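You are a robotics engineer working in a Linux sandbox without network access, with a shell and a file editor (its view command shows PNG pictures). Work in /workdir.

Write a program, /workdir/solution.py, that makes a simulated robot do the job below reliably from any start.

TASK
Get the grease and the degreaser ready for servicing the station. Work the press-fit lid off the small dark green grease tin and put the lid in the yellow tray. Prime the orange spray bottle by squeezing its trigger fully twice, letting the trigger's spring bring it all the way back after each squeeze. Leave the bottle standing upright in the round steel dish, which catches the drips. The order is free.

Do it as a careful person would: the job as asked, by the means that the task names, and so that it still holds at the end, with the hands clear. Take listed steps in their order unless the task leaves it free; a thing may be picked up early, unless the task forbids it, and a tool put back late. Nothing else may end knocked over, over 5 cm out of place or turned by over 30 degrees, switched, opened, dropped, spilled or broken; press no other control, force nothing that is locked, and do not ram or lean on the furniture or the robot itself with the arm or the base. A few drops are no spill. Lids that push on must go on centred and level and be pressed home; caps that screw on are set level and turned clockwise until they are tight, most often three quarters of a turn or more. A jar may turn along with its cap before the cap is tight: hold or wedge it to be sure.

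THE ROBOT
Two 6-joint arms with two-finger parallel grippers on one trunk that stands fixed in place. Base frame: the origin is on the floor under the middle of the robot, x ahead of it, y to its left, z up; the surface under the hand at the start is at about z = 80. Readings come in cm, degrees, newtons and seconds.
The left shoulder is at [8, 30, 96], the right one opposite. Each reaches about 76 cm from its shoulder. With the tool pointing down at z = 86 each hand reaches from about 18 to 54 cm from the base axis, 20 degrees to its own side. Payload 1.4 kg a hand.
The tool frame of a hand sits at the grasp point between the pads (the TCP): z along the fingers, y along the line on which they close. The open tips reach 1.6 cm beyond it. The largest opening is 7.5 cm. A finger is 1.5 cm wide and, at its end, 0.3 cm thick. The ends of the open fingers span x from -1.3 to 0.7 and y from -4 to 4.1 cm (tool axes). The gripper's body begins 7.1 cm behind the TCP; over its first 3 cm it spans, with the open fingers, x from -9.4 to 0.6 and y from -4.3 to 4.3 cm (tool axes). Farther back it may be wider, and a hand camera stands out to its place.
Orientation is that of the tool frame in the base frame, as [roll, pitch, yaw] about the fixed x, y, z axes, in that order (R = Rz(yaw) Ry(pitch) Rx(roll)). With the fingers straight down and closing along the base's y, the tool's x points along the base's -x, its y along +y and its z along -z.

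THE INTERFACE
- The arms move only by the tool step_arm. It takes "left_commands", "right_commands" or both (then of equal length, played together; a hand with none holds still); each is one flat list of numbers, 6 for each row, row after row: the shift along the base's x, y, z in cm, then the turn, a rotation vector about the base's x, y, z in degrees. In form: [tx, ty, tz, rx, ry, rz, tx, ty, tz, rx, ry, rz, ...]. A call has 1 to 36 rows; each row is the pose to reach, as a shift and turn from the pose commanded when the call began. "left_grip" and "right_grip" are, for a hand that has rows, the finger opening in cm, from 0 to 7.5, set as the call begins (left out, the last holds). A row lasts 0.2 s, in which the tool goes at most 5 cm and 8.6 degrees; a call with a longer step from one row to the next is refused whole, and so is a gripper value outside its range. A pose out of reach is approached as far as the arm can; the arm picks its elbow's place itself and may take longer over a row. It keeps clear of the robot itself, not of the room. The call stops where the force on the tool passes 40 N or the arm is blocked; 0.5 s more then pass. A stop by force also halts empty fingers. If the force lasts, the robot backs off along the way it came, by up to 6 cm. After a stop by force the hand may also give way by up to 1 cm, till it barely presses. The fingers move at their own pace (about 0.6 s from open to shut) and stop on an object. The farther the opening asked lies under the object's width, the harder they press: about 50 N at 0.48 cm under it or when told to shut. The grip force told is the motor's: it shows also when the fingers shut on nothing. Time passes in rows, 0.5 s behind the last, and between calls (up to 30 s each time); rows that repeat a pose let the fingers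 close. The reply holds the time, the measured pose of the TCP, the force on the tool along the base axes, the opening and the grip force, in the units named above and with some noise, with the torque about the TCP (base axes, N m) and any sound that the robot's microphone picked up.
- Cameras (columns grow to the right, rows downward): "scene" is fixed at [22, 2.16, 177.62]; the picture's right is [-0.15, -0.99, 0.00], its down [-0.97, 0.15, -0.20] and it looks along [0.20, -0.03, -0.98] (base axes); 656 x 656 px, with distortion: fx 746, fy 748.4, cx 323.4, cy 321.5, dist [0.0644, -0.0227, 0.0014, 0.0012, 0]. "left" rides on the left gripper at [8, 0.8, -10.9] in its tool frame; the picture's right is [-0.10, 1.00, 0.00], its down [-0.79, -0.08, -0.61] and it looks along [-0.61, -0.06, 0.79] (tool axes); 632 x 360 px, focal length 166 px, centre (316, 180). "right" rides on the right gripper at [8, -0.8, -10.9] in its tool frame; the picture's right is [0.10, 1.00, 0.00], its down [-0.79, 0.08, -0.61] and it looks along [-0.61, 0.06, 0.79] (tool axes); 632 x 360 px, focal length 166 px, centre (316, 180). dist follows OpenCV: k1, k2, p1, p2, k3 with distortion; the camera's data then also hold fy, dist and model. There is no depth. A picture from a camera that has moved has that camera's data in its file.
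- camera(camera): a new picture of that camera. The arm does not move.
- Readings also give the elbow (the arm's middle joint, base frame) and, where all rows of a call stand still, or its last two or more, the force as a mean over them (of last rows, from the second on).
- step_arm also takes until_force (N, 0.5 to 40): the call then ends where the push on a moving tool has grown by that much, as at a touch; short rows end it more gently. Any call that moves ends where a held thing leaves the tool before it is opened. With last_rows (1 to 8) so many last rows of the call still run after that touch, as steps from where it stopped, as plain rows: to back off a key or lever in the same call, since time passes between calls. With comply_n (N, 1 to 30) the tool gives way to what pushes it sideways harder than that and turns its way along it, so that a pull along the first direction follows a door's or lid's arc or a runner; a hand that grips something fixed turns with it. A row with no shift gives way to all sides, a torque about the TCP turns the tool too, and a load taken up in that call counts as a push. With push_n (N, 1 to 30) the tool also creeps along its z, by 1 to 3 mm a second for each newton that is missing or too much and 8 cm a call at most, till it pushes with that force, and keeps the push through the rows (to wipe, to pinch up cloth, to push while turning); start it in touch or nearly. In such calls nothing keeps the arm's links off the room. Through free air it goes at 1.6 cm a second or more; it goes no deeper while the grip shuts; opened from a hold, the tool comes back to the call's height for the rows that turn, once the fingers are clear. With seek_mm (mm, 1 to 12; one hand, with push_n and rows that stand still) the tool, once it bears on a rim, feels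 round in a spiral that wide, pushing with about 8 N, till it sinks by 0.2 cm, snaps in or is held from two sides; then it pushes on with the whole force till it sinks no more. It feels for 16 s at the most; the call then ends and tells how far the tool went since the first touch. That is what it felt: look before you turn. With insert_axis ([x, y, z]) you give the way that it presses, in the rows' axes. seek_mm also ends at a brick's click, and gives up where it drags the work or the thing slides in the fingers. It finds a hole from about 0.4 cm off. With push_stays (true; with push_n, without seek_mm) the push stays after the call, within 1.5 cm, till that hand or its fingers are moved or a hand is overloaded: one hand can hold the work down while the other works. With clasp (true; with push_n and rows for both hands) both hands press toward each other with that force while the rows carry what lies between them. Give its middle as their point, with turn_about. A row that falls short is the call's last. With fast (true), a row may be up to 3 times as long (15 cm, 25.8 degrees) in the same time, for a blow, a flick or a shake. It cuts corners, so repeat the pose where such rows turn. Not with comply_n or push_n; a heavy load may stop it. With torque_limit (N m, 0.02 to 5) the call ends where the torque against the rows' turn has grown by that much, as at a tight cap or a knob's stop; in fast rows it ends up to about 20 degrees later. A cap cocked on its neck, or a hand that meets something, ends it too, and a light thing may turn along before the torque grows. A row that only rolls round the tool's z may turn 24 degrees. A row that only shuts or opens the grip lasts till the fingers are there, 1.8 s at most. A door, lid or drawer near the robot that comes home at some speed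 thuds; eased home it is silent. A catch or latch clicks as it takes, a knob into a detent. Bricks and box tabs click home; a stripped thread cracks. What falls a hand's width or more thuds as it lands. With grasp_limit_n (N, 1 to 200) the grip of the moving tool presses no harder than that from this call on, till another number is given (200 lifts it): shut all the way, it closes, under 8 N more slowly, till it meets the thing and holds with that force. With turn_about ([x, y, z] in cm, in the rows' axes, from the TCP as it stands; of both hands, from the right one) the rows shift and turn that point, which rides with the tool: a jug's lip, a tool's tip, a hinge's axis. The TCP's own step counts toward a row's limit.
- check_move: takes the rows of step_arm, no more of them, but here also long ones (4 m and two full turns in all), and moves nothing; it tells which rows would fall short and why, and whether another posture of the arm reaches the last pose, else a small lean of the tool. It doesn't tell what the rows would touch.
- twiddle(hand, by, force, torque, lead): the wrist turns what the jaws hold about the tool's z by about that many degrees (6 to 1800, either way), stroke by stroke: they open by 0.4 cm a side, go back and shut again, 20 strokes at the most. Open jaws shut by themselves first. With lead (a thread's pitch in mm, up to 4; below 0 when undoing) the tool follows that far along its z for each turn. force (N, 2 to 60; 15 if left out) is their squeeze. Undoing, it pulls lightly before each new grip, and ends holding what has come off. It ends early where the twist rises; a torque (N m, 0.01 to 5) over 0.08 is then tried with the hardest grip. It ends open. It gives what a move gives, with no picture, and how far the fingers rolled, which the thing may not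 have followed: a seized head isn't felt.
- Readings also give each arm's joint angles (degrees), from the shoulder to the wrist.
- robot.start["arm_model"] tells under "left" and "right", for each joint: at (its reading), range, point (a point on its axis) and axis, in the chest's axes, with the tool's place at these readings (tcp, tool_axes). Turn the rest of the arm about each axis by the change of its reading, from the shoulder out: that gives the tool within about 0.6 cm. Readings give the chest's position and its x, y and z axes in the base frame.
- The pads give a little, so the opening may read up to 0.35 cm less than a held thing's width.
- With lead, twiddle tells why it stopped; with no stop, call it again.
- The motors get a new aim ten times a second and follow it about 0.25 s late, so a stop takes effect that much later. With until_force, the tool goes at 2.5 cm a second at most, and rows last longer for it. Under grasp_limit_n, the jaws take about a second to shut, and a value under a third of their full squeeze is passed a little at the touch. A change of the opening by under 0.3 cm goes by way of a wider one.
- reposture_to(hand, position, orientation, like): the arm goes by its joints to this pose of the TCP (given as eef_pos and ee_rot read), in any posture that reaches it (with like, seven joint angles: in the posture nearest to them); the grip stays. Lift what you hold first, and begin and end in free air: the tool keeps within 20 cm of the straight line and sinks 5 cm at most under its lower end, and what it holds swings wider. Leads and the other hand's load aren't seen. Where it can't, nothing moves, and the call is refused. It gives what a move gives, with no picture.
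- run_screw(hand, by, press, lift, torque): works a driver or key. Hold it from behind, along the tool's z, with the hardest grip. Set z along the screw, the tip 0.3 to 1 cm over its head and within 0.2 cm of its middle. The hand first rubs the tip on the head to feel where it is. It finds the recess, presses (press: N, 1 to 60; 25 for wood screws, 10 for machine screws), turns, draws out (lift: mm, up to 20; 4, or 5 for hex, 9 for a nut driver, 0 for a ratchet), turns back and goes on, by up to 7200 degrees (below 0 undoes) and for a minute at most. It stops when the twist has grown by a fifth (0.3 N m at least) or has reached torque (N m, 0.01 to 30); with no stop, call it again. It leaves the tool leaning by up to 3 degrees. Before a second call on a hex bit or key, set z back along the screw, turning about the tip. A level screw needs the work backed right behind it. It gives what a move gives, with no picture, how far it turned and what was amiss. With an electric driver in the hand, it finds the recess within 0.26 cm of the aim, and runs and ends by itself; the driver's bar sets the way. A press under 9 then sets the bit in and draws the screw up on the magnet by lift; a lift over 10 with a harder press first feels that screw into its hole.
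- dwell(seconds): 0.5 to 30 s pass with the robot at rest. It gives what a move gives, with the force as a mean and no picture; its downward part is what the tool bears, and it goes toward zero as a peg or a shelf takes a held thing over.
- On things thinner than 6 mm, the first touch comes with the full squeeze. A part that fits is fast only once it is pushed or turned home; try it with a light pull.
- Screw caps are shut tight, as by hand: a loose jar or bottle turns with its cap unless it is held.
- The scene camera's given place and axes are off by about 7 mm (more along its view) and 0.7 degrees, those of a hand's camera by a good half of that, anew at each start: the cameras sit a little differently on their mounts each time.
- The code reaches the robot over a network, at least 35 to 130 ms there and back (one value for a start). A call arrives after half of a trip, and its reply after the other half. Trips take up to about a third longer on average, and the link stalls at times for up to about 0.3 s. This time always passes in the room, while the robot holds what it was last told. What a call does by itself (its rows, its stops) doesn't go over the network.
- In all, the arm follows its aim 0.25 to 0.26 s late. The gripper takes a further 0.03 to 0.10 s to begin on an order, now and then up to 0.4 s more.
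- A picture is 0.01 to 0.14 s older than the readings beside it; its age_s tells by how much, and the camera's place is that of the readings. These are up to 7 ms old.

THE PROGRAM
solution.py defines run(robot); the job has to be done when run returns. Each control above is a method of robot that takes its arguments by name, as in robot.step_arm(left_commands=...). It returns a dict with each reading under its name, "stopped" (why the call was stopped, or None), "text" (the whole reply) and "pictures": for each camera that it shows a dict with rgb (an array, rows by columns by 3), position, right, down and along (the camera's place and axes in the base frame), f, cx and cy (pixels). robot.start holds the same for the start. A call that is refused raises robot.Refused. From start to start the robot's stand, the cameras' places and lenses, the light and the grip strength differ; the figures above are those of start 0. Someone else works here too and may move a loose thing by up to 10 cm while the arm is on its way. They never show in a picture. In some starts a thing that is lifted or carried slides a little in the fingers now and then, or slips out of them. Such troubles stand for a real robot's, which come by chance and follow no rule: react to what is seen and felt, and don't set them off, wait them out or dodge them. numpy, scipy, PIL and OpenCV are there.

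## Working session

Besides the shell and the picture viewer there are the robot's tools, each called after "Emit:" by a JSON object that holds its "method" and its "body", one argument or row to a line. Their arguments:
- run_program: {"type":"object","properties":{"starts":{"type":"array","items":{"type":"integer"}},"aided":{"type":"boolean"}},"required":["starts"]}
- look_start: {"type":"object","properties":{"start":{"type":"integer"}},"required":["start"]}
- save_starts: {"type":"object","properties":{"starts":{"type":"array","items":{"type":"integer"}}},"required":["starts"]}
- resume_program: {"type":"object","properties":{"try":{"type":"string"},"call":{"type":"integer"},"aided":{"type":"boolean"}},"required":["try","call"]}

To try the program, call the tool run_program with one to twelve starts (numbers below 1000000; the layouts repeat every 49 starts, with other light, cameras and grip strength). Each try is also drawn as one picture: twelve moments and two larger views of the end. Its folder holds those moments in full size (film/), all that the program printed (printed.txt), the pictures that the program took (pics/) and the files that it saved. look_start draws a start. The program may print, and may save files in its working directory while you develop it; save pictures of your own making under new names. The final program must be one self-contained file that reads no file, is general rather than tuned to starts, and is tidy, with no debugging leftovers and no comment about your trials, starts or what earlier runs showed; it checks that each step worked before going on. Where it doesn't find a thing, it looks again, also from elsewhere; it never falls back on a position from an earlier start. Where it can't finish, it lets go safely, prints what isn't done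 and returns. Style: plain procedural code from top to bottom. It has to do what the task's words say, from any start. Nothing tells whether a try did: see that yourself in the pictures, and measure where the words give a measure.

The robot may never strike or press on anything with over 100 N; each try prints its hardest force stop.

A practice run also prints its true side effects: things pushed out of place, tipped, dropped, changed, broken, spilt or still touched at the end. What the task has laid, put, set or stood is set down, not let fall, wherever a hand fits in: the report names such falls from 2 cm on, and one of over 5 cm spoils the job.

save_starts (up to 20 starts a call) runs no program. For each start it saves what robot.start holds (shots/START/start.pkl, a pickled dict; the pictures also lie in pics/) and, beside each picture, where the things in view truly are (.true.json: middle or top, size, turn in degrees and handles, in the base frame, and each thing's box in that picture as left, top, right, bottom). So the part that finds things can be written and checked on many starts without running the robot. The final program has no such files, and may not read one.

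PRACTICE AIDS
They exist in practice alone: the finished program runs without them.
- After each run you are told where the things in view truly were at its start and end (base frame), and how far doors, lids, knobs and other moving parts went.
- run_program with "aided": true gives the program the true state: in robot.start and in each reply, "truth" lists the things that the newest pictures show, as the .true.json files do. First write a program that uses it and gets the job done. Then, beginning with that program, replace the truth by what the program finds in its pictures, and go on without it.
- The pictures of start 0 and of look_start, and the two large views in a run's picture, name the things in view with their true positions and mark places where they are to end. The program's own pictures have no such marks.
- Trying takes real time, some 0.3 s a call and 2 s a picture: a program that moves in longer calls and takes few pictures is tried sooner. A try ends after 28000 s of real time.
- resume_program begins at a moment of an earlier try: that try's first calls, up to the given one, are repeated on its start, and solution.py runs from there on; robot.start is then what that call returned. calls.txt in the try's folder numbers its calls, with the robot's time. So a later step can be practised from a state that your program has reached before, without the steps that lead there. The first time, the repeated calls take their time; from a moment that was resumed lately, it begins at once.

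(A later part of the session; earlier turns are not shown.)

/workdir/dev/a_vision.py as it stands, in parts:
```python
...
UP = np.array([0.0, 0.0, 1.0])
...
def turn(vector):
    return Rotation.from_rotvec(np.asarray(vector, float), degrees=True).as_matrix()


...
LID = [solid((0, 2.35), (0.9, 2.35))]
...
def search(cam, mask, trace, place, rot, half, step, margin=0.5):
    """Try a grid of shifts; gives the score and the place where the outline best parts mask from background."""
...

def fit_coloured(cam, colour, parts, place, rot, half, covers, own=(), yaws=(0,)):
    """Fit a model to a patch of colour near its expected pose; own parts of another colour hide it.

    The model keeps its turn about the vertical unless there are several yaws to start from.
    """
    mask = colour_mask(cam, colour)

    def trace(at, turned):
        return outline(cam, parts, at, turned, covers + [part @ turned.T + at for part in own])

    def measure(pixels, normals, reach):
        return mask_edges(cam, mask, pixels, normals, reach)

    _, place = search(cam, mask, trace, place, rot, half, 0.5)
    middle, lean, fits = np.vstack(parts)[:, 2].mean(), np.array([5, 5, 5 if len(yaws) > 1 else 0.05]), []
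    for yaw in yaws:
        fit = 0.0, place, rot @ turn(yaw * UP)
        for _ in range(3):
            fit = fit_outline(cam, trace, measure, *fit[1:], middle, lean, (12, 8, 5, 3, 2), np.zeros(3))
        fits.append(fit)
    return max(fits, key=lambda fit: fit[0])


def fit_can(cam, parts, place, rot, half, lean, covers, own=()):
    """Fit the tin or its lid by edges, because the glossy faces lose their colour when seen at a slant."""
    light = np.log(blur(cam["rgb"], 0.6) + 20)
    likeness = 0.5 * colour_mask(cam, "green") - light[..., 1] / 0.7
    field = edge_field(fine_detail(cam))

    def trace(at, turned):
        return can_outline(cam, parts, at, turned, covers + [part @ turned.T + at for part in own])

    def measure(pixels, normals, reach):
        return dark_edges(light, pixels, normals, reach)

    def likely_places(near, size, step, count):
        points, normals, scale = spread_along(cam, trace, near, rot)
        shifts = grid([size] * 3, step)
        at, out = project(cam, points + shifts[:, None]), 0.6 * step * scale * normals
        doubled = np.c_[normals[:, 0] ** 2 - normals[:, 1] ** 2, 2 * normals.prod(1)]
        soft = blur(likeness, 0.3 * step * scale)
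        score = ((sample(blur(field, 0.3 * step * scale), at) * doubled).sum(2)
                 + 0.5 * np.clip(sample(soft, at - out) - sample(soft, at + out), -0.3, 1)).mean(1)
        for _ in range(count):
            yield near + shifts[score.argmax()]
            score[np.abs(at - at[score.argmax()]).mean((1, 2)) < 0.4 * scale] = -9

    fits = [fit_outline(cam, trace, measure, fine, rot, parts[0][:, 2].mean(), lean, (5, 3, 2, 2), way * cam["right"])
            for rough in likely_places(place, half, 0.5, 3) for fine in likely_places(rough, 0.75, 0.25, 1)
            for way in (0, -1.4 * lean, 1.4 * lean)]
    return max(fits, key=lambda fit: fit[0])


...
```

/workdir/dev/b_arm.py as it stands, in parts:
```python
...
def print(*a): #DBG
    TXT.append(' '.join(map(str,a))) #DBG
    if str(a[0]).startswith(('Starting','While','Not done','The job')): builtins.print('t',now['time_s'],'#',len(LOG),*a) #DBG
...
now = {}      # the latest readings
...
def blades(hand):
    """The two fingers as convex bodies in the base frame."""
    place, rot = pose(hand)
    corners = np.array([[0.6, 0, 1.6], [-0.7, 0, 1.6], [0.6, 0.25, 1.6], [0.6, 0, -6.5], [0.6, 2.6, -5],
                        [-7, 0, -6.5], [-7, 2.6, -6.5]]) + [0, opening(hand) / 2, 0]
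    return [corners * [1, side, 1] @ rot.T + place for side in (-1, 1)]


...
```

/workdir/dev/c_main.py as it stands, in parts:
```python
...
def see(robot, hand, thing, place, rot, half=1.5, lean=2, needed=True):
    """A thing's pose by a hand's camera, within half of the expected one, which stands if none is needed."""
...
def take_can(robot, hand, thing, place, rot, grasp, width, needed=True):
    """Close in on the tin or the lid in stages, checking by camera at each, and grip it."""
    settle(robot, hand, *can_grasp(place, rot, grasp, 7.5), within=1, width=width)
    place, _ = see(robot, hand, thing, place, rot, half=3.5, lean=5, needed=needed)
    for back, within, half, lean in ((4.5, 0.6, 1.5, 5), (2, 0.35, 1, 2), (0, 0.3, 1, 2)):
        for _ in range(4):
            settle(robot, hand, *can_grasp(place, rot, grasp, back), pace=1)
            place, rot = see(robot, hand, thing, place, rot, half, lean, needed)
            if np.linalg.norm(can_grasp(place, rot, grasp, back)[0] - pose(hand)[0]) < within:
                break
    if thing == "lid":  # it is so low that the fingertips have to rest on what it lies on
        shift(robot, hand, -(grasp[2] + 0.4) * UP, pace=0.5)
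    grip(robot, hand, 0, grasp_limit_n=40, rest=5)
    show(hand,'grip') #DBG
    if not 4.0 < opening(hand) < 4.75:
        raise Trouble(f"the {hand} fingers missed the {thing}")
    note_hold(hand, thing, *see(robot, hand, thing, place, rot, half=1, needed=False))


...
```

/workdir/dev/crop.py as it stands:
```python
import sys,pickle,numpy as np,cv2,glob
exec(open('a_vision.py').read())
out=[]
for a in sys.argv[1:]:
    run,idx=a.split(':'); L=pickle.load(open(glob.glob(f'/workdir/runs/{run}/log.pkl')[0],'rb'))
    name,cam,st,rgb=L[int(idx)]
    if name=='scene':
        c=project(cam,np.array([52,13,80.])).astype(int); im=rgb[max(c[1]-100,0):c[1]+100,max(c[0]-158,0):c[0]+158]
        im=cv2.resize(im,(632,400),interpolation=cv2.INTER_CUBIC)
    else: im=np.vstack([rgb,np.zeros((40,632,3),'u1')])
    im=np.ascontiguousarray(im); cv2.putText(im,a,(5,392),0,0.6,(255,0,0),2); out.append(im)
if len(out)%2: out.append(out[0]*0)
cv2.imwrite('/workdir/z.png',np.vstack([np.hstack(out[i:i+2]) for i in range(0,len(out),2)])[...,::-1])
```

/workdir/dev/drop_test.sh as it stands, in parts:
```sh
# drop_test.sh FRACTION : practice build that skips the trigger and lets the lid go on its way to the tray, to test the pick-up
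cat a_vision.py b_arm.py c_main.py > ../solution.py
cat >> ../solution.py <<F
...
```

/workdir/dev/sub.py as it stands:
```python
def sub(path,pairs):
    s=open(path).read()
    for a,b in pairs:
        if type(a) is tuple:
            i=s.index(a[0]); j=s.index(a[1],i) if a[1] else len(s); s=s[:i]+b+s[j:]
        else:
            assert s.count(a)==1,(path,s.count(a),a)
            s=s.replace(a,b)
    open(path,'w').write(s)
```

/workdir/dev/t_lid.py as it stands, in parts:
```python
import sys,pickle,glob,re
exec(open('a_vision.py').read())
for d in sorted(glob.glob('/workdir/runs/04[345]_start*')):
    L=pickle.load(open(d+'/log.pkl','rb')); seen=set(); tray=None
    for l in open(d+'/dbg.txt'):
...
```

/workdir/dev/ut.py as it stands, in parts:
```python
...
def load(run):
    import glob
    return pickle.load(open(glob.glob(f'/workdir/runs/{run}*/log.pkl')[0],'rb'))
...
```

```bash
cd /workdir/dev; sed -E 's/  +/ /g' ../runs/046_start8/dbg.txt | awk '/drop at/{c=1} c' | grep -v "^('deg\|^ r t" | cut -c1-200 | head -48; for s in 0 3 5 6 7; do grep "lid room" ../runs/046_start$s/dbg.txt | head -1;  grep "^find.* lid" ../runs/046_start$s/dbg.txt | head -1; done; python crop.py 046_start8:39 046_start8:41 046_start8:42 046_start8:43
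```

```text
drop at 0.5
mv l 130.5 n 4 by [-0.66 4.49 -1.27] [13.7 -8.6 13.3] lag [-0. 0. 0.4 -0. -0.7 0.5] p [48. 14.03 91.85] q [13.4, 23.9, 93.9, 33.0, 68.0, -6.0] w 4.56
note l t 131.5 p [48.0, 14.07, 91.86] F [4.5, -0.2, 0.8] w 5.49 0.1 q [13, 24, 94, 33, 68, -6] ['heard: thud']
mv l 131.5 n 1 by [0. 0. 0.] [0 0 0] lag [-0. -0. 0.4 -0.1 -0.7 0.2] p [48. 14.07 91.86] q [13.4, 23.8, 94.1, 32.9, 68.2, -5.7] w 5.49
mv l 133.5 n 1 by [0. 0. 0.] [0 0 0] lag [ 0. -0. 0.5 -0.2 -0.7 0.1] p [47.99 14.11 91.83] q [13.4, 23.6, 94.2, 32.8, 68.3, -5.7] w 0.02
Starting a step anew: the lid slipped out of the left hand
 l t 133.5 p [47.99, 14.11, 91.83] F [2.9, -0.6, 0.1] w 0.02 40.1 q [13, 24, 94, 33, 68, -6] 
mv l 134.5 n 1 by [-0.21 0.28 0.49] [0. 0. 0.] lag [-0.2 0.1 0.5 -0.1 -0.4 0. ] p [47.94 14.27 92.22] q [13.2, 23.1, 94.2, 33.1, 68.3, -5.7] w 0.02
mv l 135.3 n 1 by [-0.41 0.44 0.66] [ 0.1 0.3 -0.1] lag [-0.1 0.3 0.6 -0.1 -0.5 -0.2] p [47.46 14.52 92.84] q [13.0, 21.9, 94.2, 34.7, 68.3, -5.8] w 0.02
mv l 136.3 n 1 by [-0.22 0.56 0.69] [-0. -0.1 -0.2] lag [-0.1 0.3 0.6 -0.3 -0.5 -0.6] p [47.23 15.08 93.57] q [12.4, 20.7, 94.1, 36.1, 68.2, -6.4] w 0.02
mv l 137.1 n 1 by [-0.31 0.42 0.69] [-0.2 -0. -0.4] lag [-0.1 0.2 0.5 -0.3 -0.3 -0.3] p [46.91 15.57 94.3 ] q [11.7, 19.6, 94.1, 37.4, 67.5, -7.5] w 0.02
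mv l 137.9 n 1 by [-0.35 0.4 0.77] [-0. 0.2 0.2] lag [ 0.2 0.2 0.8 -0.6 -1. -0.3] p [46.29 15.99 94.75] q [11.3, 18.7, 93.9, 39.7, 67.4, -7.8] w 0.02
mv l 139.1 n 3 by [-1.52 2.3 4.37] [-0.3 -0.8 -0. ] lag [ 0.1 0.2 0.7 -0.4 -1.1 -0.2] p [44.86 18.31 99.23] q [8.1, 13.7, 90.3, 48.8, 65.6, -10.8] w 0.02
mv l 140.8 n 6 by [-13.86 15.69 -0.23] [17.5 3.4 28.3] lag [-0.5 0.2 -0.2 0.2 0.5 0.2] p [31.55 33.97 99.93] q [-10.4, -17.6, 116.2, 55.3, 84.9, -10.0] w 0.02
mv r 143.6 n 11 by [-5.3 -5.91 6.94] [ 0.4 -1.3 0.6] lag [ 0.1 -0. 0.7 0.5 -1. 0.1] p [40.47 -3.47 92.52] q [34.1, 4.4, 138.6, -28.0, 76.4, -17.6] w 4.33
find#39 tray 0.88 [47.09 18.52 80. ] 0 [[46.0, 18.0, 80.6], -90.0, 0]
find#40 lid 0.81 [49.25 13.25 80. ] 0.0 [[47.8, 13.0, 81.6], -121.0, 21]
lid room [49.25 13.25 80. ] 0.0 0 5.267718200449778
mv l 146.6 n 8 by [ 14.82 -19.64 -10.07] [ 1.3 6.4 -20.5] lag [-0.1 -0.1 -0.3 0.3 0.7 -0.6] p [45.98 14.64 89.97] q [21.1, 27.0, 89.3, 43.4, 90.4, 0.5] w 6.05
see#41 t 146.6 l lid [52.51 10.07 73.79] [2.62 0.48] -21 | 0.66 d 7.7 tip [-7.77 1.56 14.43] w 6.05 [[47.8, 13.0, 81.6], -121.0, 21]
mv l 150.5 n 11 by [ 4.59 -3.81 -9.15] [-0.1 0.3 -0.6] lag [-0.4 -0.2 -2. -0.1 1.5 -0.3] p [50.89 10.91 82.46] q [23.4, 44.8, 78.0, 36.6, 91.3, 1.6] w 6.05
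mv l 151.5 n 2 by [-0.32 -0.08 -1.64] [-0.4 0.8 0.3] lag [-1.2 -0.1 -3.5 -0.3 3.4 -0.3] p [51.34 10.71 82.33] q [23.4, 45.0, 78.1, 35.1, 91.6, 1.8] w 6.05
mv l 152.6 n 2 by [-0.77 0.12 -1.51] [-0.2 1.9 0. ] lag [-2.1 -0.1 -4.8 -0.7 5.6 -0.6] p [51.47 10.86 82.19] q [23.4, 45.1, 78.3, 34.7, 92.1, 1.9] w 6.05
mv l 153.6 n 2 by [-0.9 -0.03 -1.37] [-0.4 2.2 -0.3] lag [-3. -0.1 -6.1 -1.1 7.9 -1. ] p [51.49 10.84 82.08] q [23.4, 45.2, 78.5, 34.3, 92.0, 1.9] w 6.04
 settle left [0.92 0.01 1.26] [-0.41 2.3 -0.34]
see#42 t 153.6 l lid [54.54 10.49 75.05] [4.24 2.54] -21 | 0.55 d 2.4 tip [-2.66 -1.12 5.35] w 6.04 [[50.1, 12.1, 81.6], -120.0, 21]
Starting a step anew: the left camera did not find the lid where it was expected
 l t 153.6 p [51.49, 10.84, 82.08] F [-9.3, 3.0, 18.3] w 6.04 0.4 q [23, 45, 78, 34, 92, 2] 
mv l 156.1 n 1 by [0. 0. 0.] [0 0 0] lag [-3.3 0.4 -6.1 -0.3 8.7 -0.6] p [51.8 10.3 82.07] q [23.6, 45.3, 78.5, 33.1, 91.6, 2.0] w 7.51
mv l 156.9 n 1 by [-0.22 0.08 0.55] [0. 0. 0.] lag [-3.5 0.5 -5.6 -0.2 8.9 -0.6] p [51.82 10.33 82.14] q [23.6, 45.1, 78.7, 32.8, 91.6, 1.9] w 7.51
mv l 157.7 n 1 by [-0.5 0.14 1.13] [ 0.1 0.2 -0. ] lag [-3.9 0.7 -4.6 0.2 10. -0.6] p [51.73 10.22 82.22] q [23.8, 44.2, 80.4, 31.2, 91.6, 2.0] w 7.51
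note l t 158.8 p [51.09, 10.31, 82.21] F [-0.8, 0.0, -0.1] w 7.51 0.0 q [24, 44, 81, 32, 91, 2] stopped in row 1 (left hand): the force on the tool passed its limit at 40 N (the readings are from afte
mv l 158.8 n 1 by [-0.71 0.35 1.78] [0.4 1. 0.1] lag [0. 0. 0. 0. 0. 0.] p [51.09 10.31 82.21] q [23.7, 43.8, 80.9, 32.2, 90.7, 1.9] w 7.51
While letting go: stopped in row 1 (left hand): the force on the tool passed its limit at 40 N (the readings are from after the stop); the commanded pose is now the measured one
mv l 159.6 n 1 by [0. 0. 0.] [0 0 0] lag [ 0. 0. 0. -0. 0. -0.1] p [51.08 10.31 82.21] q [23.7, 43.8, 80.9, 32.2, 90.7, 1.9] w 7.51
mv l 160.4 n 1 by [-0.22 0.09 0.55] [0. 0. 0.] lag [-0.1 0.1 0.5 -0.1 -0.4 -0. ] p [50.93 10.32 82.23] q [23.7, 43.7, 80.9, 32.7, 90.7, 1.9] w 7.51
mv l 161.2 n 1 by [-0.32 0.18 1.18] [-0.1 -0.4 0.1] lag [ 0.2 0. 0.7 -0.5 -1.2 0.1] p [50.3 10.55 83.19] q [23.8, 41.9, 81.7, 34.2, 90.6, 1.9] w 7.51
mv l 162.0 n 1 by [0.02 0.07 0.95] [-0.3 -0.8 0.1] lag [ 0.4 -0.1 0.7 -0.5 -1.4 0.1] p [50.16 10.76 84.19] q [23.6, 40.2, 82.5, 34.5, 90.6, 1.9] w 7.51
mv l 162.8 n 1 by [-0.17 -0.01 0.78] [ 0. -0.2 0. ] lag [ 0.5 -0.1 1. -0.5 -1.8 0.3] p [49.88 10.74 84.71] q [23.7, 39.4, 82.4, 35.5, 90.6, 1.9] w 7.51
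mv l 163.6 n 1 by [-0.26 0.15 1.18] [-0.1 -0.4 0.1] lag [ 0.3 -0.1 0.8 -0.4 -1.7 0.1] p [49.79 10.89 86.05] q [23.6, 37.6, 82.4, 36.7, 90.7, 2.1] w 7.51
mv l 164.8 n 3 by [-1.99 0.73 4.44] [ 0.2 0.2 -0.2] lag [ 0.1 -0. 0.5 -0. -1.1 0.1] p [48.05 11.57 90.78] q [23.7, 30.4, 83.0, 42.8, 90.7, 2.1] w 7.51
mv l 167.2 n 9 by [-17.05 22.43 8.22] [-0. -1.2 21.6] lag [-0. 0.3 -0.1 0.2 -0.7 -0.2] p [31.12 33.67 99.56] q [-9.3, -17.7, 116.9, 55.7, 86.3, -8.3] w 7.51
mv r 168.0 n 1 by [-0. -0.1 -0.19] [-0.4 0.5 0. ] lag [ 0.4 0.1 1.1 0.9 -1.6 0.2] p [40.18 -3.71 91.99] q [34.1, 4.4, 138.8, -26.8, 76.4, -17.6] w 4.33
find#44 tray 0.89 [49.84 17.52 80. ] 2 [[48.5, 17.0, 80.6], -89.0, 0]
find#45 lid 0.84 [51.75 12.5 80. ] 0.0 [[50.1, 12.4, 81.5], -118.0, 18]
lid room [51.75 12.5 80. ] 0.0 0 5.088276988620549
mv l 171.2 n 9 by [ 17.72 -20.07 -9.71] [ 0.8 5.3 -21.2] lag [ 0.2 -0.3 -0.2 0.1 -0.5 -0.5] p [48.58 14.14 89.95] q [20.4, 33.0, 80.2, 46.6, 89.8, -0.3] w 5.99
see#46 t 171.2 l lid [50.47 11.53 80.91] [-2.5 8.31] -21 | 0.68 d 1.8 tip [-1.43 0.82 7.86] w 5.99 [[50.1, 12.4, 81.5], -118.0, 18]
lid room [49.   9.5 80. ] 0.0 0 12.270488503692409
find#40 lid 0.92 [49.   9.5 80. ] 0.0 [[49.3, 11.1, 80.5], 48.0, 0]
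lid room [53.75 24.5  80.  ] 0.0 0 1.288775057034826
find#43 lid 0.91 [53.75 24.5  80.  ] 0.0 [[54.8, 23.9, 80.8], -52.0, 0]
lid room [52.5 22.5 80. ] 0.0 0 1.140098309866162
find#38 lid 0.88 [52.5 22.5 80. ] 0.0 [[51.9, 23.9, 80.8], 75.0, 180]
lid room [48.25 19.   80.  ] 60.0 -0.3598535292190206 2.843024539029411
find#42 lid 0.81 [48.25 19.   80.  ] 0.0 [[48.5, 20.3, 80.8], -53.0, 0]
lid room [49.75 18.5  80.  ] 0.0 0 1.1136107143116558
find#40 lid 0.91 [49.75 18.5  80.  ] 0.0 [[49.9, 19.3, 80.8], 114.0, 180]
```

View /workdir/z.png

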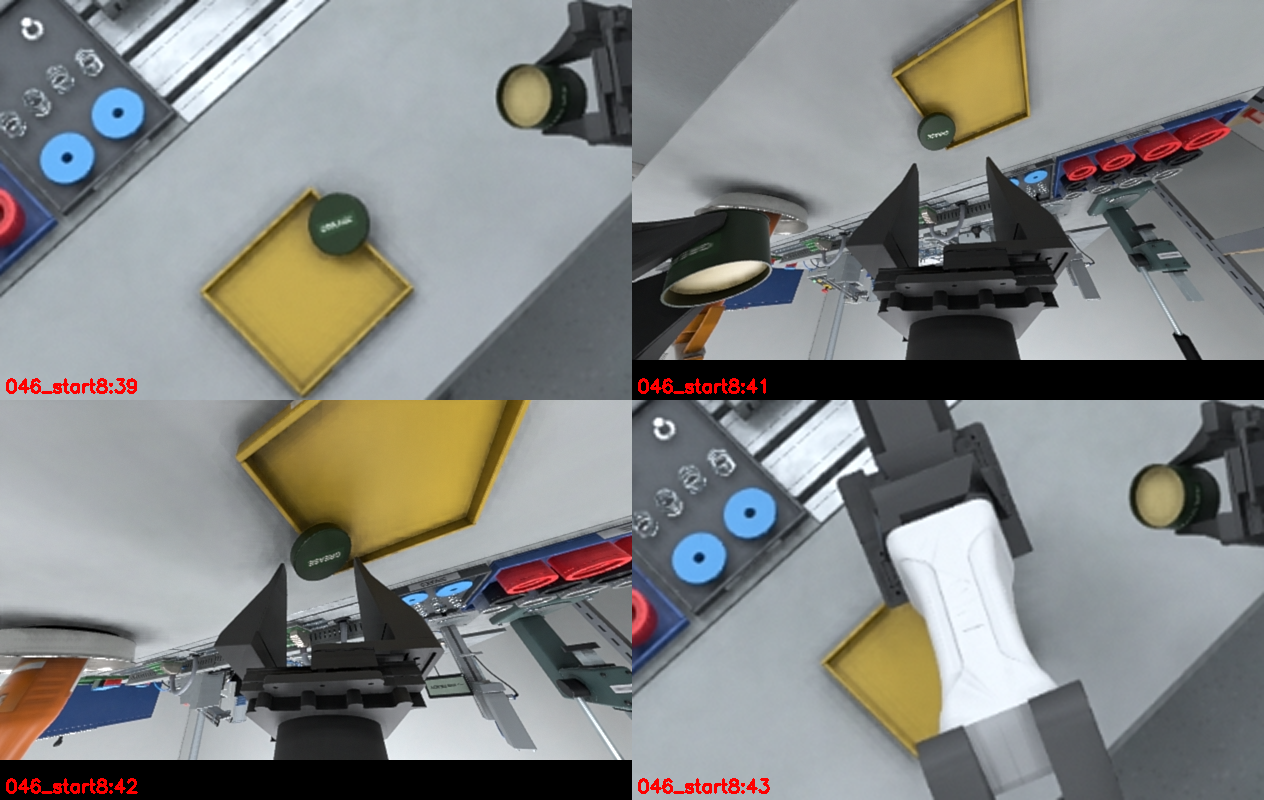

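```bash
cd /workdir/dev; cat > ed.py <<'E'
from sub import sub
sub('a_vision.py',[
('''            for way in (0, -1.4 * lean, 1.4 * lean)]
    return max(fits, key=lambda fit: fit[0])
''','''            for way in (0, -1.4 * lean, 1.4 * lean)]
    return best_within(fits, place, half)
'''),
('''        fits.append(fit)
    return max(fits, key=lambda fit: fit[0])
''','''        fits.append(fit)
    return best_within(fits, place, half)
'''),
('''    _, place = search(cam, mask, trace, place, rot, half, 0.5)
''','''    _, rough = search(cam, mask, trace, place, rot, half, 0.5)
'''),
('''fit = 0.0, place, rot @ turn(yaw * UP)''','''fit = 0.0, rough, rot @ turn(yaw * UP)'''),
('''def fit_coloured(''','''def best_within(fits, place, half):
    """The best of the fits that have not strayed far from the searched box."""
    near = [fit for fit in fits if (np.abs(fit[1] - place) < np.add(half, 1.5)).all()]
    return max(near, key=lambda fit: fit[0], default=(0.0, *fits[0][1:]))


def fit_coloured('''),
])
E
python ed.py; cat > t_lid2.py <<'E'
import sys,pickle,glob,re
exec(open('a_vision.py').read()); exec(open('b_arm.py').read()); print=builtins.print
for d in sorted(glob.glob('/workdir/runs/04[56]_start*')):
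    L=pickle.load(open(d+'/log.pkl','rb')); spot=None
    for l in open(d+'/dbg.txt'):
        m=re.match(r'find#\d+ lid \S+ \[\s*(\S+)\s+(\S+)',l)
        if m: spot=np.array([float(m[1]),float(m[2]),80])
        m=re.match(r'see#(\d+) t \S+ l lid (.*)',l)
        if not m or spot is None: continue
        name,cam,st,rgb=L[int(m[1])]; cam=dict(cam,rgb=rgb); now.update(st)
        print(d[-12:],m[1],spot,re.sub(' +',' ',m[2])[-36:])
        for lean in (5,12):
            f=fit_can(cam,LID,spot,np.eye(3),3.5,lean,blades('left'))
            print('     ',lean,'%.2f'%f[0],f[1],f[2][:2,2]*57)
        spot=None
E
python t_lid2.py
# how far did accepted fits stray in past runs
grep -h "^see#" ../runs/04[0-4]*/dbg.txt | sed -E 's/.* ([lr] (bottle|open tin|tin|tray)) .*\| ([0-9.]+) d ([0-9.]+) .*/\4 \3 \1/' | sort -rn | head -30 | tr '\n' ';'
```

```text
s/045_start0 80 [47.05 12.19 80.  ] .51 [[54.1, 18.2, 80.5], -51.0, 180]
      5 0.70 [48.6   8.36 81.71] [ 3.61 -2.94]
      12 0.72 [48.58  8.41 81.74] [ 4.28 -3.13]
s/045_start1 44 [52.08 14.96 80.  ] 7.45 [[51.3, 14.7, 81.2], -73.0, 12]
      5 0.88 [51.71 14.6  80.26] [0.49 7.23]
      12 0.92 [51.7  14.58 80.28] [0.9  9.65]
s/045_start2 46 [46.79 14.77 80.  ] 7.47 [[47.4, 14.6, 81.2], -71.0, 12]
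      5 0.87 [47.58 14.84 80.02] [1.02 7.19]
      12 0.93 [47.64 14.79 79.94] [ 1.28 10.18]
s/045_start3 42 [51.89 25.95 80.  ] 52 [[52.6, 25.1, 81.2], -144.0, 168]
      5 0.84 [54.46 24.83 79.1 ] [ 9.09 -1.17]
      12 0.89 [54.2  24.88 79.34] [10.8  -1.26]
s/045_start5 45 [53.24 17.65 80.  ] 7.52 [[52.6, 19.2, 81.3], -83.0, 14]
      5 0.78 [53.12 18.57 80.78] [-1.02  9.68]
      12 0.93 [53.16 18.51 80.73] [-0.75 14.86]
s/045_start5 53 [53.1  14.74 80.  ]  7.49 [[52.7, 16.2, 80.8], -95.0, 0]
      5 0.91 [53.29 15.54 80.09] [-1.73  0.45]
      12 0.91 [53.29 15.54 80.09] [-1.8   0.52]
s/046_start0 41 [49.   9.5 80. ]  w 6.0 [[49.3, 11.1, 80.5], 48.0, 0]
      5 0.92 [49.52 12.1  78.53] [ 2.82 -2.32]
      12 0.92 [49.48 12.11 78.57] [ 3.28 -2.63]
s/046_start3 44 [53.75 24.5  80.  ]  6.01 [[54.8, 23.9, 80.8], -52.0, 0]
      5 0.87 [55.8  23.75 79.51] [-1.13 -0.54]
      12 0.87 [55.85 23.74 79.47] [-1.54 -0.66]
s/046_start5 39 [52.5 22.5 80. ] 6.01 [[51.9, 23.9, 80.8], 75.0, 180]
      5 0.88 [52.79 23.49 79.88] [-1.69  0.37]
      12 0.89 [52.83 23.48 79.84] [-2.02  0.56]
s/046_start7 41 [49.75 18.5  80.  ] .97 [[49.9, 19.3, 80.8], 114.0, 180]
      5 0.76 [50.57 19.3  78.71] [ 0.62 -0.99]
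      12 0.76 [50.47 19.32 78.82] [ 1.14 -1.19]
s/046_start8 41 [49.25 13.25 80.  ] .05 [[47.8, 13.0, 81.6], -121.0, 21]
      5 0.63 [49.84 11.45 78.31] [-2.22  2.02]
      12 0.89 [48.26 11.91 80.86] [-0.31 21.72]
s/046_start8 46 [51.75 12.5  80.  ] .99 [[50.1, 12.4, 81.5], -118.0, 18]
      5 0.70 [50.48 11.53 80.92] [-2.62  8.44]
      12 0.92 [50.54 11.37 80.82] [-0.2  19.24]
4.8 0.45 r bottle;4.7 0.79 r tin;4.6 0.80 r tin;4.6 0.78 r tin;4.1 0.82 r bottle;4.1 0.72 r bottle;3.9 0.78 r bottle;3.9 0.61 l tray;3.8 0.87 r bottle;3.8 0.86 r bottle;3.8 0.85 r bottle;3.8 0.83 r bottle;3.7 0.94 l tin;3.6 0.77 r bottle;3.4 0.84 r bottle;3.3 0.83 r bottle;3.3 0.76 r bottle;3.2 0.78 r tin;3.1 0.80 r bottle;3.1 0.77 r bottle;3.1 0.71 r bottle;3.0 0.87 r bottle;3.0 0.81 r tin;3.0 0.70 r tin;2.9 0.84 r tin;2.9 0.83 r bottle;2.8 0.80 r bottle;2.8 0.79 r bottle;2.8 0.77 r bottle;2.7 0.87 r bottle;
```

```bash
cd /workdir/dev; cat > t_off.py <<'E'
import glob,re,numpy as np
np.set_printoptions(precision=1,suppress=True)
V=lambda s:np.array(s.split(),float)
A=[];B=[]
for d in sorted(glob.glob('/workdir/runs/04[03456]_start*')):
    t=open(d+'/dbg.txt').read()
    try:
        sb=V(re.search(r'find#\d+ bottle \S+ \[(.*?)\]',t)[1])
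        rb=[V(x) for x in re.findall(r' r bottle \[(.*?)\]',t)][2]
        i=t.index(' r tin [');
        lt=[V(x) for x in re.findall(r' l tin \[(.*?)\]',t[:i])]
        st=max(((float(a),tuple(V(b))) for a,b in re.findall(r'(\d\.\d\d) \[(.*?)\]',re.findall(r'find#\d+ tin .*',t[:i])[-1])))[1]
        rt=[V(x) for x in re.findall(r' r tin \[(.*?)\]',t)][1]
    except Exception as e: print(d,e); continue
    o=rt-lt[-1]; p=(rb-sb)-(lt[2]-np.array(st))
    A.append(o);B.append(o-p)
A=np.array(A);B=np.array(B);print(len(A),'plain',A.mean(0),A.std(0),abs(A).max(0),'pred',B.mean(0),B.std(0),abs(B).max(0))
E
python t_off.py
```

```text
/workdir/runs/040_start106 substring not found
39 plain [0.2 1.2 0.2] [0.5 0.7 1.1] [1.4 2.9 2.8] pred [0.1 6.9 0.2] [ 1.2 11.3  0.4] [ 6.2 30.8  0.9]
```

```bash
cd /workdir/dev; cat > ed.py <<'E'
from sub import sub
sub('c_main.py',[
('''    place, _ = see(robot, hand, thing, place, rot, half=3.5, lean=5, needed=needed)
    for back, within, half, lean in ((4.5, 0.6, 1.5, 5), (2''','''    askew = 12 if thing == "lid" else 5
    place, _ = see(robot, hand, thing, place, rot, 3.5, askew, needed)
    for back, within, half, lean in ((4.5, 0.6, 1.5, askew), (2'''),
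])
E
python ed.py; cat a_vision.py b_arm.py c_main.py > ../solution.py; cp ../solution.py sol_047.py
```

```text
(no output)
```

Emit:
{"method": "run_program", "body": {
  "starts": [4,9,11,127,128,129,130,131]
}}

```text
start 4: the program ran to its end; ended at 240 s after 221 calls; force stops 0; side effects: none; picture: runs/047_start4/film.png
truly, at the start (base frame, cm): grease tin middle [53.2, 14.0, 82.5], turned -90.0 degrees; degreaser bottle trigger middle [50.2, 3.9, 98.0], turned to -0.0 degrees (shut 0.0, open 20.0); degreaser bottle middle [50.2, 0.8, 91.2], turned -90.0 degrees; parts dish top [53.0, -16.0, 81.4], turned -90.0 degrees; reject tray middle [51.0, 28.0, 80.6], turned -90.0 degrees; steel parts dish middle [53.0, -16.0, 82.1], turned -90.0 degrees; grease tin lid middle [53.2, 14.0, 84.8], turned -90.0 degrees; spare end cap middle [71.5, 28.7, 80.7], turned -90.0 degrees; wide-bore cylinder body middle [71.4, 45.4, 81.5], turned -136.0 degrees; tray of spare parts middle [76.5, 31.2, 80.6], turned -90.0 degrees; wide-bore cylinder body middle [71.5, 50.7, 81.5], turned 46.0 degrees; tray of empty bodies middle [76.5, 48.0, 80.6], turned -90.0 degrees; wide plastic piston middle [81.4, 33.7, 81.2], turned -90.0 degrees; narrow-bore cylinder body middle [76.7, 50.5, 81.5], turned -116.0 degrees; wide-bore cylinder body middle [81.4, 40.5, 81.5], turned -115.0 degrees
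truly, at the end (base frame, cm): grease tin middle [53.0, 14.0, 82.5], turned -91.0 degrees; degreaser bottle trigger middle [52.3, -13.6, 99.4], turned to -0.0 degrees (shut 0.0, open 20.0); degreaser bottle middle [52.4, -16.7, 92.6], turned -88.0 degrees; parts dish top [53.0, -16.0, 81.4], turned -90.0 degrees; grease tin lid middle [51.2, 27.8, 80.8], turned -63.0 degrees; reject tray middle [51.0, 28.0, 80.6], turned -90.0 degrees; steel parts dish middle [53.0, -16.0, 82.1], turned -90.0 degrees; spare end cap middle [71.5, 33.7, 80.7], turned -90.0 degrees; wide-bore cylinder body middle [71.6, 40.5, 81.5], turned 82.0 degrees; spare end cap middle [71.5, 28.7, 80.7], turned -90.0 degrees
truly, parts that move: degreaser bottle trigger turns from 0 (shut) to 20 (open) degrees: -0 at the start, -0 to 20 on the way, -0 at the end; upper coils slides from 0 (shut) to 8 (open) mm: 0 at the start, 0 to 0 on the way, 0 at the end; spring feeder slide slides from 0 (shut) to 66 (open) mm: 0 at the start, 0 to 0 on the way, 0 at the end
t 233.9 # 71 The job is done.

start 9: the program ran to its end; ended at 267 s after 263 calls; force stops 0; side effects: none; picture: runs/047_start9/film.png
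truly, at the start (base frame, cm): grease tin middle [58.2, 9.0, 82.5], turned -90.0 degrees; degreaser bottle trigger middle [55.2, -1.1, 98.0], turned to -0.0 degrees (shut 0.0, open 20.0); degreaser bottle middle [55.2, -4.2, 91.2], turned -90.0 degrees; parts dish top [58.0, -21.0, 81.4], turned -90.0 degrees; reject tray middle [56.0, 23.0, 80.6], turned -90.0 degrees; steel parts dish middle [58.0, -21.0, 82.1], turned -90.0 degrees; grease tin lid middle [58.2, 9.0, 84.8], turned -90.0 degrees; spare end cap middle [76.5, 28.7, 80.7], turned -90.0 degrees; wide-bore cylinder body middle [76.6, 35.5, 81.5], turned 82.0 degrees; spare end cap middle [76.5, 23.7, 80.7], turned -90.0 degrees; wide-bore cylinder body middle [76.4, 40.4, 81.5], turned -136.0 degrees; wide-bore cylinder body middle [76.5, 45.7, 81.5], turned 46.0 degrees; upper coils middle [81.5, 27.5, 81.7], slid to 0.0 (shut 0.0, open 0.8); coil spring middle [81.5, 27.5, 80.9], turned -12.0 degrees; upper coils middle [81.2, 22.5, 81.7], slid to 0.0 (shut 0.0, open 0.8); wide-bore cylinder body middle [76.5, 50.3, 81.5], turned -99.0 degrees
truly, at the end (base frame, cm): grease tin middle [58.2, 9.1, 82.5], turned -90.0 degrees; degreaser bottle trigger middle [56.7, -16.6, 99.4], turned to -0.0 degrees (shut 0.0, open 20.0); degreaser bottle middle [56.9, -19.7, 92.6], turned -86.0 degrees; grease tin lid middle [56.0, 23.0, 80.8], turned -64.0 degrees; reject tray middle [56.0, 23.0, 80.6], turned -90.0 degrees; steel parts dish middle [58.0, -21.0, 82.1], turned -90.0 degrees
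truly, parts that move: degreaser bottle trigger turns from 0 (shut) to 20 (open) degrees: -0 at the start, -0 to 20 on the way, -0 at the end; upper coils slides from 0 (shut) to 8 (open) mm: 0 at the start, 0 to 0 on the way, 0 at the end; spring feeder slide slides from 0 (shut) to 66 (open) mm: 0 at the start, 0 to 0 on the way, 0 at the end
t 261.1 # 81 The job is done.

start 11: the program ran to its end; ended at 262 s after 261 calls; force stops 0; side effects: none; picture: runs/047_start11/film.png
truly, at the start (base frame, cm): grease tin middle [53.2, 9.0, 82.5], turned -90.0 degrees; degreaser bottle trigger middle [50.2, -1.1, 98.0], turned to -0.0 degrees (shut 0.0, open 20.0); degreaser bottle middle [50.2, -4.2, 91.2], turned -90.0 degrees; parts dish top [53.0, -21.0, 81.4], turned -90.0 degrees; reject tray middle [51.0, 23.0, 80.6], turned -90.0 degrees; steel parts dish middle [53.0, -21.0, 82.1], turned -90.0 degrees; grease tin lid middle [53.2, 9.0, 84.8], turned -90.0 degrees; spare end cap middle [71.5, 28.7, 80.7], turned -90.0 degrees; wide-bore cylinder body middle [71.6, 35.5, 81.5], turned 82.0 degrees; spare end cap middle [71.5, 23.7, 80.7], turned -90.0 degrees; wide-bore cylinder body middle [71.4, 40.4, 81.5], turned -136.0 degrees; wide-bore cylinder body middle [71.5, 45.7, 81.5], turned 46.0 degrees; upper coils middle [76.5, 29.9, 81.7], slid to 0.0 (shut 0.0, open 0.8); upper coils middle [76.5, 27.5, 81.7], slid to 0.0 (shut 0.0, open 0.8); coil spring middle [76.5, 29.9, 80.9], turned 153.0 degrees; coil spring middle [76.5, 27.5, 80.9], turned -12.0 degrees
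truly, at the end (base frame, cm): grease tin middle [53.4, 9.0, 82.5], turned -92.0 degrees; degreaser bottle trigger middle [52.0, -15.7, 99.4], turned to -0.0 degrees (shut 0.0, open 20.0); degreaser bottle middle [52.2, -18.8, 92.6], turned -87.0 degrees; steel parts dish middle [53.0, -21.0, 82.1], turned -90.0 degrees; grease tin lid middle [51.6, 23.1, 80.8], turned -62.0 degrees; reject tray middle [51.1, 23.2, 80.6], turned -90.0 degrees; wide-bore cylinder body middle [71.6, 35.5, 81.5], turned 82.0 degrees; wide-bore cylinder body middle [71.4, 40.4, 81.5], turned -136.0 degrees; spare end cap middle [71.5, 28.7, 80.7], turned -90.0 degrees
truly, parts that move: degreaser bottle trigger turns from 0 (shut) to 20 (open) degrees: -0 at the start, -0 to 20 on the way, -0 at the end; upper coils slides from 0 (shut) to 8 (open) mm: 0 at the start, 0 to 0 on the way, 0 at the end; spring feeder slide slides from 0 (shut) to 66 (open) mm: 0 at the start, 0 to 0 on the way, 0 at the end
t 256.6 # 83 The job is done.

start 127: the program ran to its end; ended at 235 s after 225 calls; force stops 0; side effects: none; picture: runs/047_start127/film.png
truly, at the start (base frame, cm): grease tin middle [53.2, 9.0, 82.5], turned -90.0 degrees; degreaser bottle trigger middle [50.2, -1.1, 98.0], turned to -0.0 degrees (shut 0.0, open 20.0); degreaser bottle middle [50.2, -4.2, 91.2], turned -90.0 degrees; parts dish top [53.0, -21.0, 81.4], turned -90.0 degrees; reject tray middle [51.0, 23.0, 80.6], turned -90.0 degrees; steel parts dish middle [53.0, -21.0, 82.1], turned -90.0 degrees; grease tin lid middle [53.2, 9.0, 84.8], turned -90.0 degrees; spare end cap middle [71.5, 28.7, 80.7], turned -90.0 degrees; wide-bore cylinder body middle [71.6, 35.5, 81.5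], turned 82.0 degrees; spare end cap middle [71.5, 23.7, 80.7], turned -90.0 degrees; wide-bore cylinder body middle [71.4, 40.4, 81.5], turned -136.0 degrees; wide-bore cylinder body middle [71.5, 45.7, 81.5], turned 46.0 degrees; upper coils middle [76.5, 29.9, 81.7], slid to 0.0 (shut 0.0, open 0.8); upper coils middle [76.5, 27.5, 81.7], slid to 0.0 (shut 0.0, open 0.8); coil spring middle [76.5, 29.9, 80.9], turned 153.0 degrees; coil spring middle [76.5, 27.5, 80.9], turned -12.0 degrees
truly, at the end (base frame, cm): grease tin middle [53.2, 8.9, 82.5], turned -90.0 degrees; degreaser bottle trigger middle [53.0, -16.8, 99.4], turned to -0.0 degrees (shut 0.0, open 20.0); degreaser bottle middle [52.9, -19.8, 92.6], turned -90.0 degrees; steel parts dish middle [53.0, -21.0, 82.1], turned -90.0 degrees; grease tin lid middle [51.8, 23.3, 80.8], turned -61.0 degrees; reject tray middle [51.0, 23.0, 80.6], turned -90.0 degrees; wide-bore cylinder body middle [71.6, 35.5, 81.5], turned 82.0 degrees; wide-bore cylinder body middle [71.4, 40.4, 81.5], turned -136.0 degrees; spare end cap middle [71.5, 28.7, 80.7], turned -90.0 degrees
truly, parts that move: degreaser bottle trigger turns from 0 (shut) to 20 (open) degrees: -0 at the start, -0 to 20 on the way, -0 at the end; upper coils slides from 0 (shut) to 8 (open) mm: 0 at the start, 0 to 0 on the way, 0 at the end; spring feeder slide slides from 0 (shut) to 66 (open) mm: 0 at the start, 0 to 0 on the way, 0 at the end
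t 229.2 # 73 The job is done.

start 128: the program ran to its end; ended at 222 s after 210 calls; force stops 0; side effects: none; picture: runs/047_start128/film.png
truly, at the start (base frame, cm): grease tin middle [48.2, 4.0, 82.5], turned -90.0 degrees; degreaser bottle trigger middle [45.2, -6.1, 98.0], turned to -0.0 degrees (shut 0.0, open 20.0); degreaser bottle middle [45.2, -9.2, 91.2], turned -90.0 degrees; parts dish top [48.0, -26.0, 81.4], turned -90.0 degrees; steel parts dish middle [48.0, -26.0, 82.1], turned -90.0 degrees; reject tray middle [46.0, 18.0, 80.6], turned -90.0 degrees; wide-bore cylinder body middle [66.6, 30.5, 81.5], turned 82.0 degrees; grease tin lid middle [48.2, 4.0, 84.8], turned -90.0 degrees; wide-bore cylinder body middle [66.4, 35.4, 81.5], turned -136.0 degrees; spare end cap middle [66.5, 23.7, 80.7], turned -90.0 degrees; wide-bore cylinder body middle [66.5, 40.7, 81.5], turned 46.0 degrees; spare end cap middle [66.5, 18.7, 80.7], turned -90.0 degrees; wide-bore cylinder body middle [66.5, 45.3, 81.5], turned -99.0 degrees; narrow-bore cylinder body middle [71.6, 30.3, 81.5], turned -42.0 degrees; upper coils middle [71.5, 24.9, 81.7], slid to 0.0 (shut 0.0, open 0.8); coil spring middle [71.5, 24.9, 80.9], turned 153.0 degrees
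truly, at the end (base frame, cm): grease tin middle [48.1, 4.1, 82.5], turned -90.0 degrees; degreaser bottle trigger middle [47.8, -21.7, 99.4], turned to -0.0 degrees (shut 0.0, open 20.0); degreaser bottle middle [47.8, -24.8, 92.6], turned -90.0 degrees; steel parts dish middle [48.0, -26.0, 82.1], turned -90.0 degrees; reject tray middle [46.0, 18.0, 80.6], turned -90.0 degrees; grease tin lid middle [47.0, 17.8, 80.8], turned -67.0 degrees; wide-bore cylinder body middle [66.4, 35.4, 81.5], turned -136.0 degrees; wide-bore cylinder body middle [66.6, 30.5, 81.5], turned 82.0 degrees; wide-bore cylinder body middle [66.5, 40.7, 81.5], turned 46.0 degrees; wide-bore cylinder body middle [66.5, 45.3, 81.5], turned -99.0 degrees; spare end cap middle [66.5, 23.7, 80.7], turned -90.0 degrees; spare end cap middle [66.5, 18.7, 80.7], turned -90.0 degrees; narrow-bore cylinder body middle [71.5, 35.6, 81.5], turned 164.0 degrees; narrow-bore cylinder body middle [71.6, 30.3, 81.5], turned -42.0 degrees; narrow-bore cylinder body middle [71.7, 40.5, 81.5], turned -116.0 degrees
truly, parts that move: degreaser bottle trigger turns from 0 (shut) to 20 (open) degrees: -0 at the start, -0 to 20 on the way, -0 at the end; upper coils slides from 0 (shut) to 8 (open) mm: 0 at the start, 0 to 0 on the way, 0 at the end; spring feeder slide slides from 0 (shut) to 66 (open) mm: 0 at the start, 0 to 0 on the way, 0 at the end
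t 216.7 # 73 The job is done.

start 129: the program ran to its end; ended at 267 s after 246 calls; force stops 0; side effects: none; picture: runs/047_start129/film.png
truly, at the start (base frame, cm): grease tin middle [58.2, 9.0, 82.5], turned -90.0 degrees; degreaser bottle trigger middle [55.2, -1.1, 98.0], turned to -0.0 degrees (shut 0.0, open 20.0); degreaser bottle middle [55.2, -4.2, 91.2], turned -90.0 degrees; parts dish top [58.0, -21.0, 81.4], turned -90.0 degrees; reject tray middle [56.0, 23.0, 80.6], turned -90.0 degrees; steel parts dish middle [58.0, -21.0, 82.1], turned -90.0 degrees; grease tin lid middle [58.2, 9.0, 84.8], turned -90.0 degrees; spare end cap middle [76.5, 28.7, 80.7], turned -90.0 degrees; wide-bore cylinder body middle [76.6, 35.5, 81.5], turned 82.0 degrees; spare end cap middle [76.5, 23.7, 80.7], turned -90.0 degrees; wide-bore cylinder body middle [76.4, 40.4, 81.5], turned -136.0 degrees; wide-bore cylinder body middle [76.5, 45.7, 81.5], turned 46.0 degrees; upper coils middle [81.5, 29.9, 81.7], slid to 0.0 (shut 0.0, open 0.8); upper coils middle [81.5, 27.5, 81.7], slid to 0.0 (shut 0.0, open 0.8); coil spring middle [81.5, 29.9, 80.9], turned 153.0 degrees; coil spring middle [81.5, 27.5, 80.9], turned -12.0 degrees
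truly, at the end (base frame, cm): grease tin middle [58.4, 8.8, 82.5], turned -92.0 degrees; degreaser bottle trigger middle [56.9, -16.7, 99.4], turned to -0.0 degrees (shut 0.0, open 20.0); degreaser bottle middle [57.1, -19.8, 92.6], turned -86.0 degrees; grease tin lid middle [55.6, 22.1, 80.8], turned -64.0 degrees; reject tray middle [56.0, 22.4, 80.6], turned -90.0 degrees; steel parts dish middle [58.0, -21.0, 82.1], turned -90.0 degrees
truly, parts that move: degreaser bottle trigger turns from 0 (shut) to 20 (open) degrees: -0 at the start, -0 to 20 on the way, -0 at the end; upper coils slides from 0 (shut) to 8 (open) mm: 0 at the start, 0 to 0 on the way, 0 at the end; spring feeder slide slides from 0 (shut) to 66 (open) mm: 0 at the start, 0 to 0 on the way, 0 at the end
t 262.0 # 77 The job is done.

start 130: the program ran to its end; ended at 264 s after 248 calls; force stops 0; side effects: none; picture: runs/047_start130/film.png
truly, at the start (base frame, cm): grease tin middle [53.2, 14.0, 82.5], turned -90.0 degrees; degreaser bottle trigger middle [50.2, 3.9, 98.0], turned to -0.0 degrees (shut 0.0, open 20.0); degreaser bottle middle [50.2, 0.8, 91.2], turned -90.0 degrees; parts dish top [53.0, -16.0, 81.4], turned -90.0 degrees; reject tray middle [51.0, 28.0, 80.6], turned -90.0 degrees; steel parts dish middle [53.0, -16.0, 82.1], turned -90.0 degrees; grease tin lid middle [53.2, 14.0, 84.8], turned -90.0 degrees; spare end cap middle [71.5, 28.7, 80.7], turned -90.0 degrees; spare end cap middle [71.5, 33.7, 80.7], turned -90.0 degrees; wide-bore cylinder body middle [71.6, 40.5, 81.5], turned 82.0 degrees; wide-bore cylinder body middle [71.4, 45.4, 81.5], turned -136.0 degrees; upper coils middle [76.2, 27.5, 81.7], slid to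 0.0 (shut 0.0, open 0.8); coil spring middle [76.2, 27.5, 80.9], turned 76.0 degrees; upper coils middle [76.5, 32.5, 81.7], slid to 0.0 (shut 0.0, open 0.8); upper coils middle [76.7, 30.0, 81.7], slid to 0.0 (shut 0.0, open 0.8); coil spring middle [76.5, 32.5, 80.9], turned -12.0 degrees
truly, at the end (base frame, cm): grease tin middle [53.3, 14.2, 82.5], turned -91.0 degrees; degreaser bottle trigger middle [53.1, -11.5, 99.4], turned to -0.0 degrees (shut 0.0, open 20.0); degreaser bottle middle [52.9, -14.5, 92.6], turned -92.0 degrees; parts dish top [53.0, -16.0, 81.4], turned -90.0 degrees; grease tin lid middle [51.5, 27.6, 80.8], turned -58.0 degrees; reject tray middle [51.0, 27.9, 80.6], turned -90.0 degrees; steel parts dish middle [53.0, -16.0, 82.1], turned -90.0 degrees; spare end cap middle [71.5, 33.7, 80.7], turned -90.0 degrees; spare end cap middle [71.5, 28.7, 80.7], turned -90.0 degrees; wide-bore cylinder body middle [71.6, 40.5, 81.5], turned 82.0 degrees
truly, parts that move: degreaser bottle trigger turns from 0 (shut) to 20 (open) degrees: -0 at the start, -0 to 20 on the way, -0 at the end; upper coils slides from 0 (shut) to 8 (open) mm: 0 at the start, 0 to 0 on the way, 0 at the end; spring feeder slide slides from 0 (shut) to 66 (open) mm: 0 at the start, 0 to 0 on the way, 0 at the end
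t 258.7 # 79 The job is done.

start 131: the program ran to its end; ended at 281 s after 258 calls; force stops 0; side effects: none; picture: runs/047_start131/film.png
truly, at the start (base frame, cm): grease tin middle [53.2, 9.0, 82.5], turned -90.0 degrees; degreaser bottle trigger middle [50.2, -1.1, 98.0], turned to -0.0 degrees (shut 0.0, open 20.0); degreaser bottle middle [50.2, -4.2, 91.2], turned -90.0 degrees; parts dish top [53.0, -21.0, 81.4], turned -90.0 degrees; reject tray middle [51.0, 23.0, 80.6], turned -90.0 degrees; steel parts dish middle [53.0, -21.0, 82.1], turned -90.0 degrees; grease tin lid middle [53.2, 9.0, 84.8], turned -90.0 degrees; spare end cap middle [71.5, 28.7, 80.7], turned -90.0 degrees; wide-bore cylinder body middle [71.6, 35.5, 81.5], turned 82.0 degrees; spare end cap middle [71.5, 23.7, 80.7], turned -90.0 degrees; wide-bore cylinder body middle [71.4, 40.4, 81.5], turned -136.0 degrees; wide-bore cylinder body middle [71.5, 45.7, 81.5], turned 46.0 degrees; upper coils middle [76.5, 29.9, 81.7], slid to 0.0 (shut 0.0, open 0.8); upper coils middle [76.5, 27.5, 81.7], slid to 0.0 (shut 0.0, open 0.8); coil spring middle [76.5, 29.9, 80.9], turned 153.0 degrees; coil spring middle [76.5, 27.5, 80.9], turned -12.0 degrees
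truly, at the end (base frame, cm): grease tin middle [53.1, 9.0, 82.5], turned -91.0 degrees; degreaser bottle trigger middle [53.8, -16.6, 99.4], turned to -0.0 degrees (shut 0.0, open 20.0); degreaser bottle middle [53.2, -19.6, 92.6], turned -101.0 degrees; grease tin lid middle [51.6, 22.9, 80.8], turned -63.0 degrees; reject tray middle [51.0, 23.0, 80.6], turned -90.0 degrees; steel parts dish middle [53.0, -21.0, 82.1], turned -90.0 degrees; wide-bore cylinder body middle [71.6, 35.5, 81.5], turned 82.0 degrees; wide-bore cylinder body middle [71.4, 40.4, 81.5], turned -136.0 degrees; spare end cap middle [71.5, 28.7, 80.7], turned -90.0 degrees
truly, parts that move: degreaser bottle trigger turns from 0 (shut) to 20 (open) degrees: -0 at the start, -0 to 20 on the way, -0 at the end; upper coils slides from 0 (shut) to 8 (open) mm: 0 at the start, 0 to 0 on the way, 0 at the end; spring feeder slide slides from 0 (shut) to 66 (open) mm: 0 at the start, 0 to 0 on the way, 0 at the end
t 86.9 # 26 Starting a step anew: stopped in row 8 (right hand): the held thing left the tool; the commanded pose is now the measured one
t 275.6 # 81 The job is done.
```

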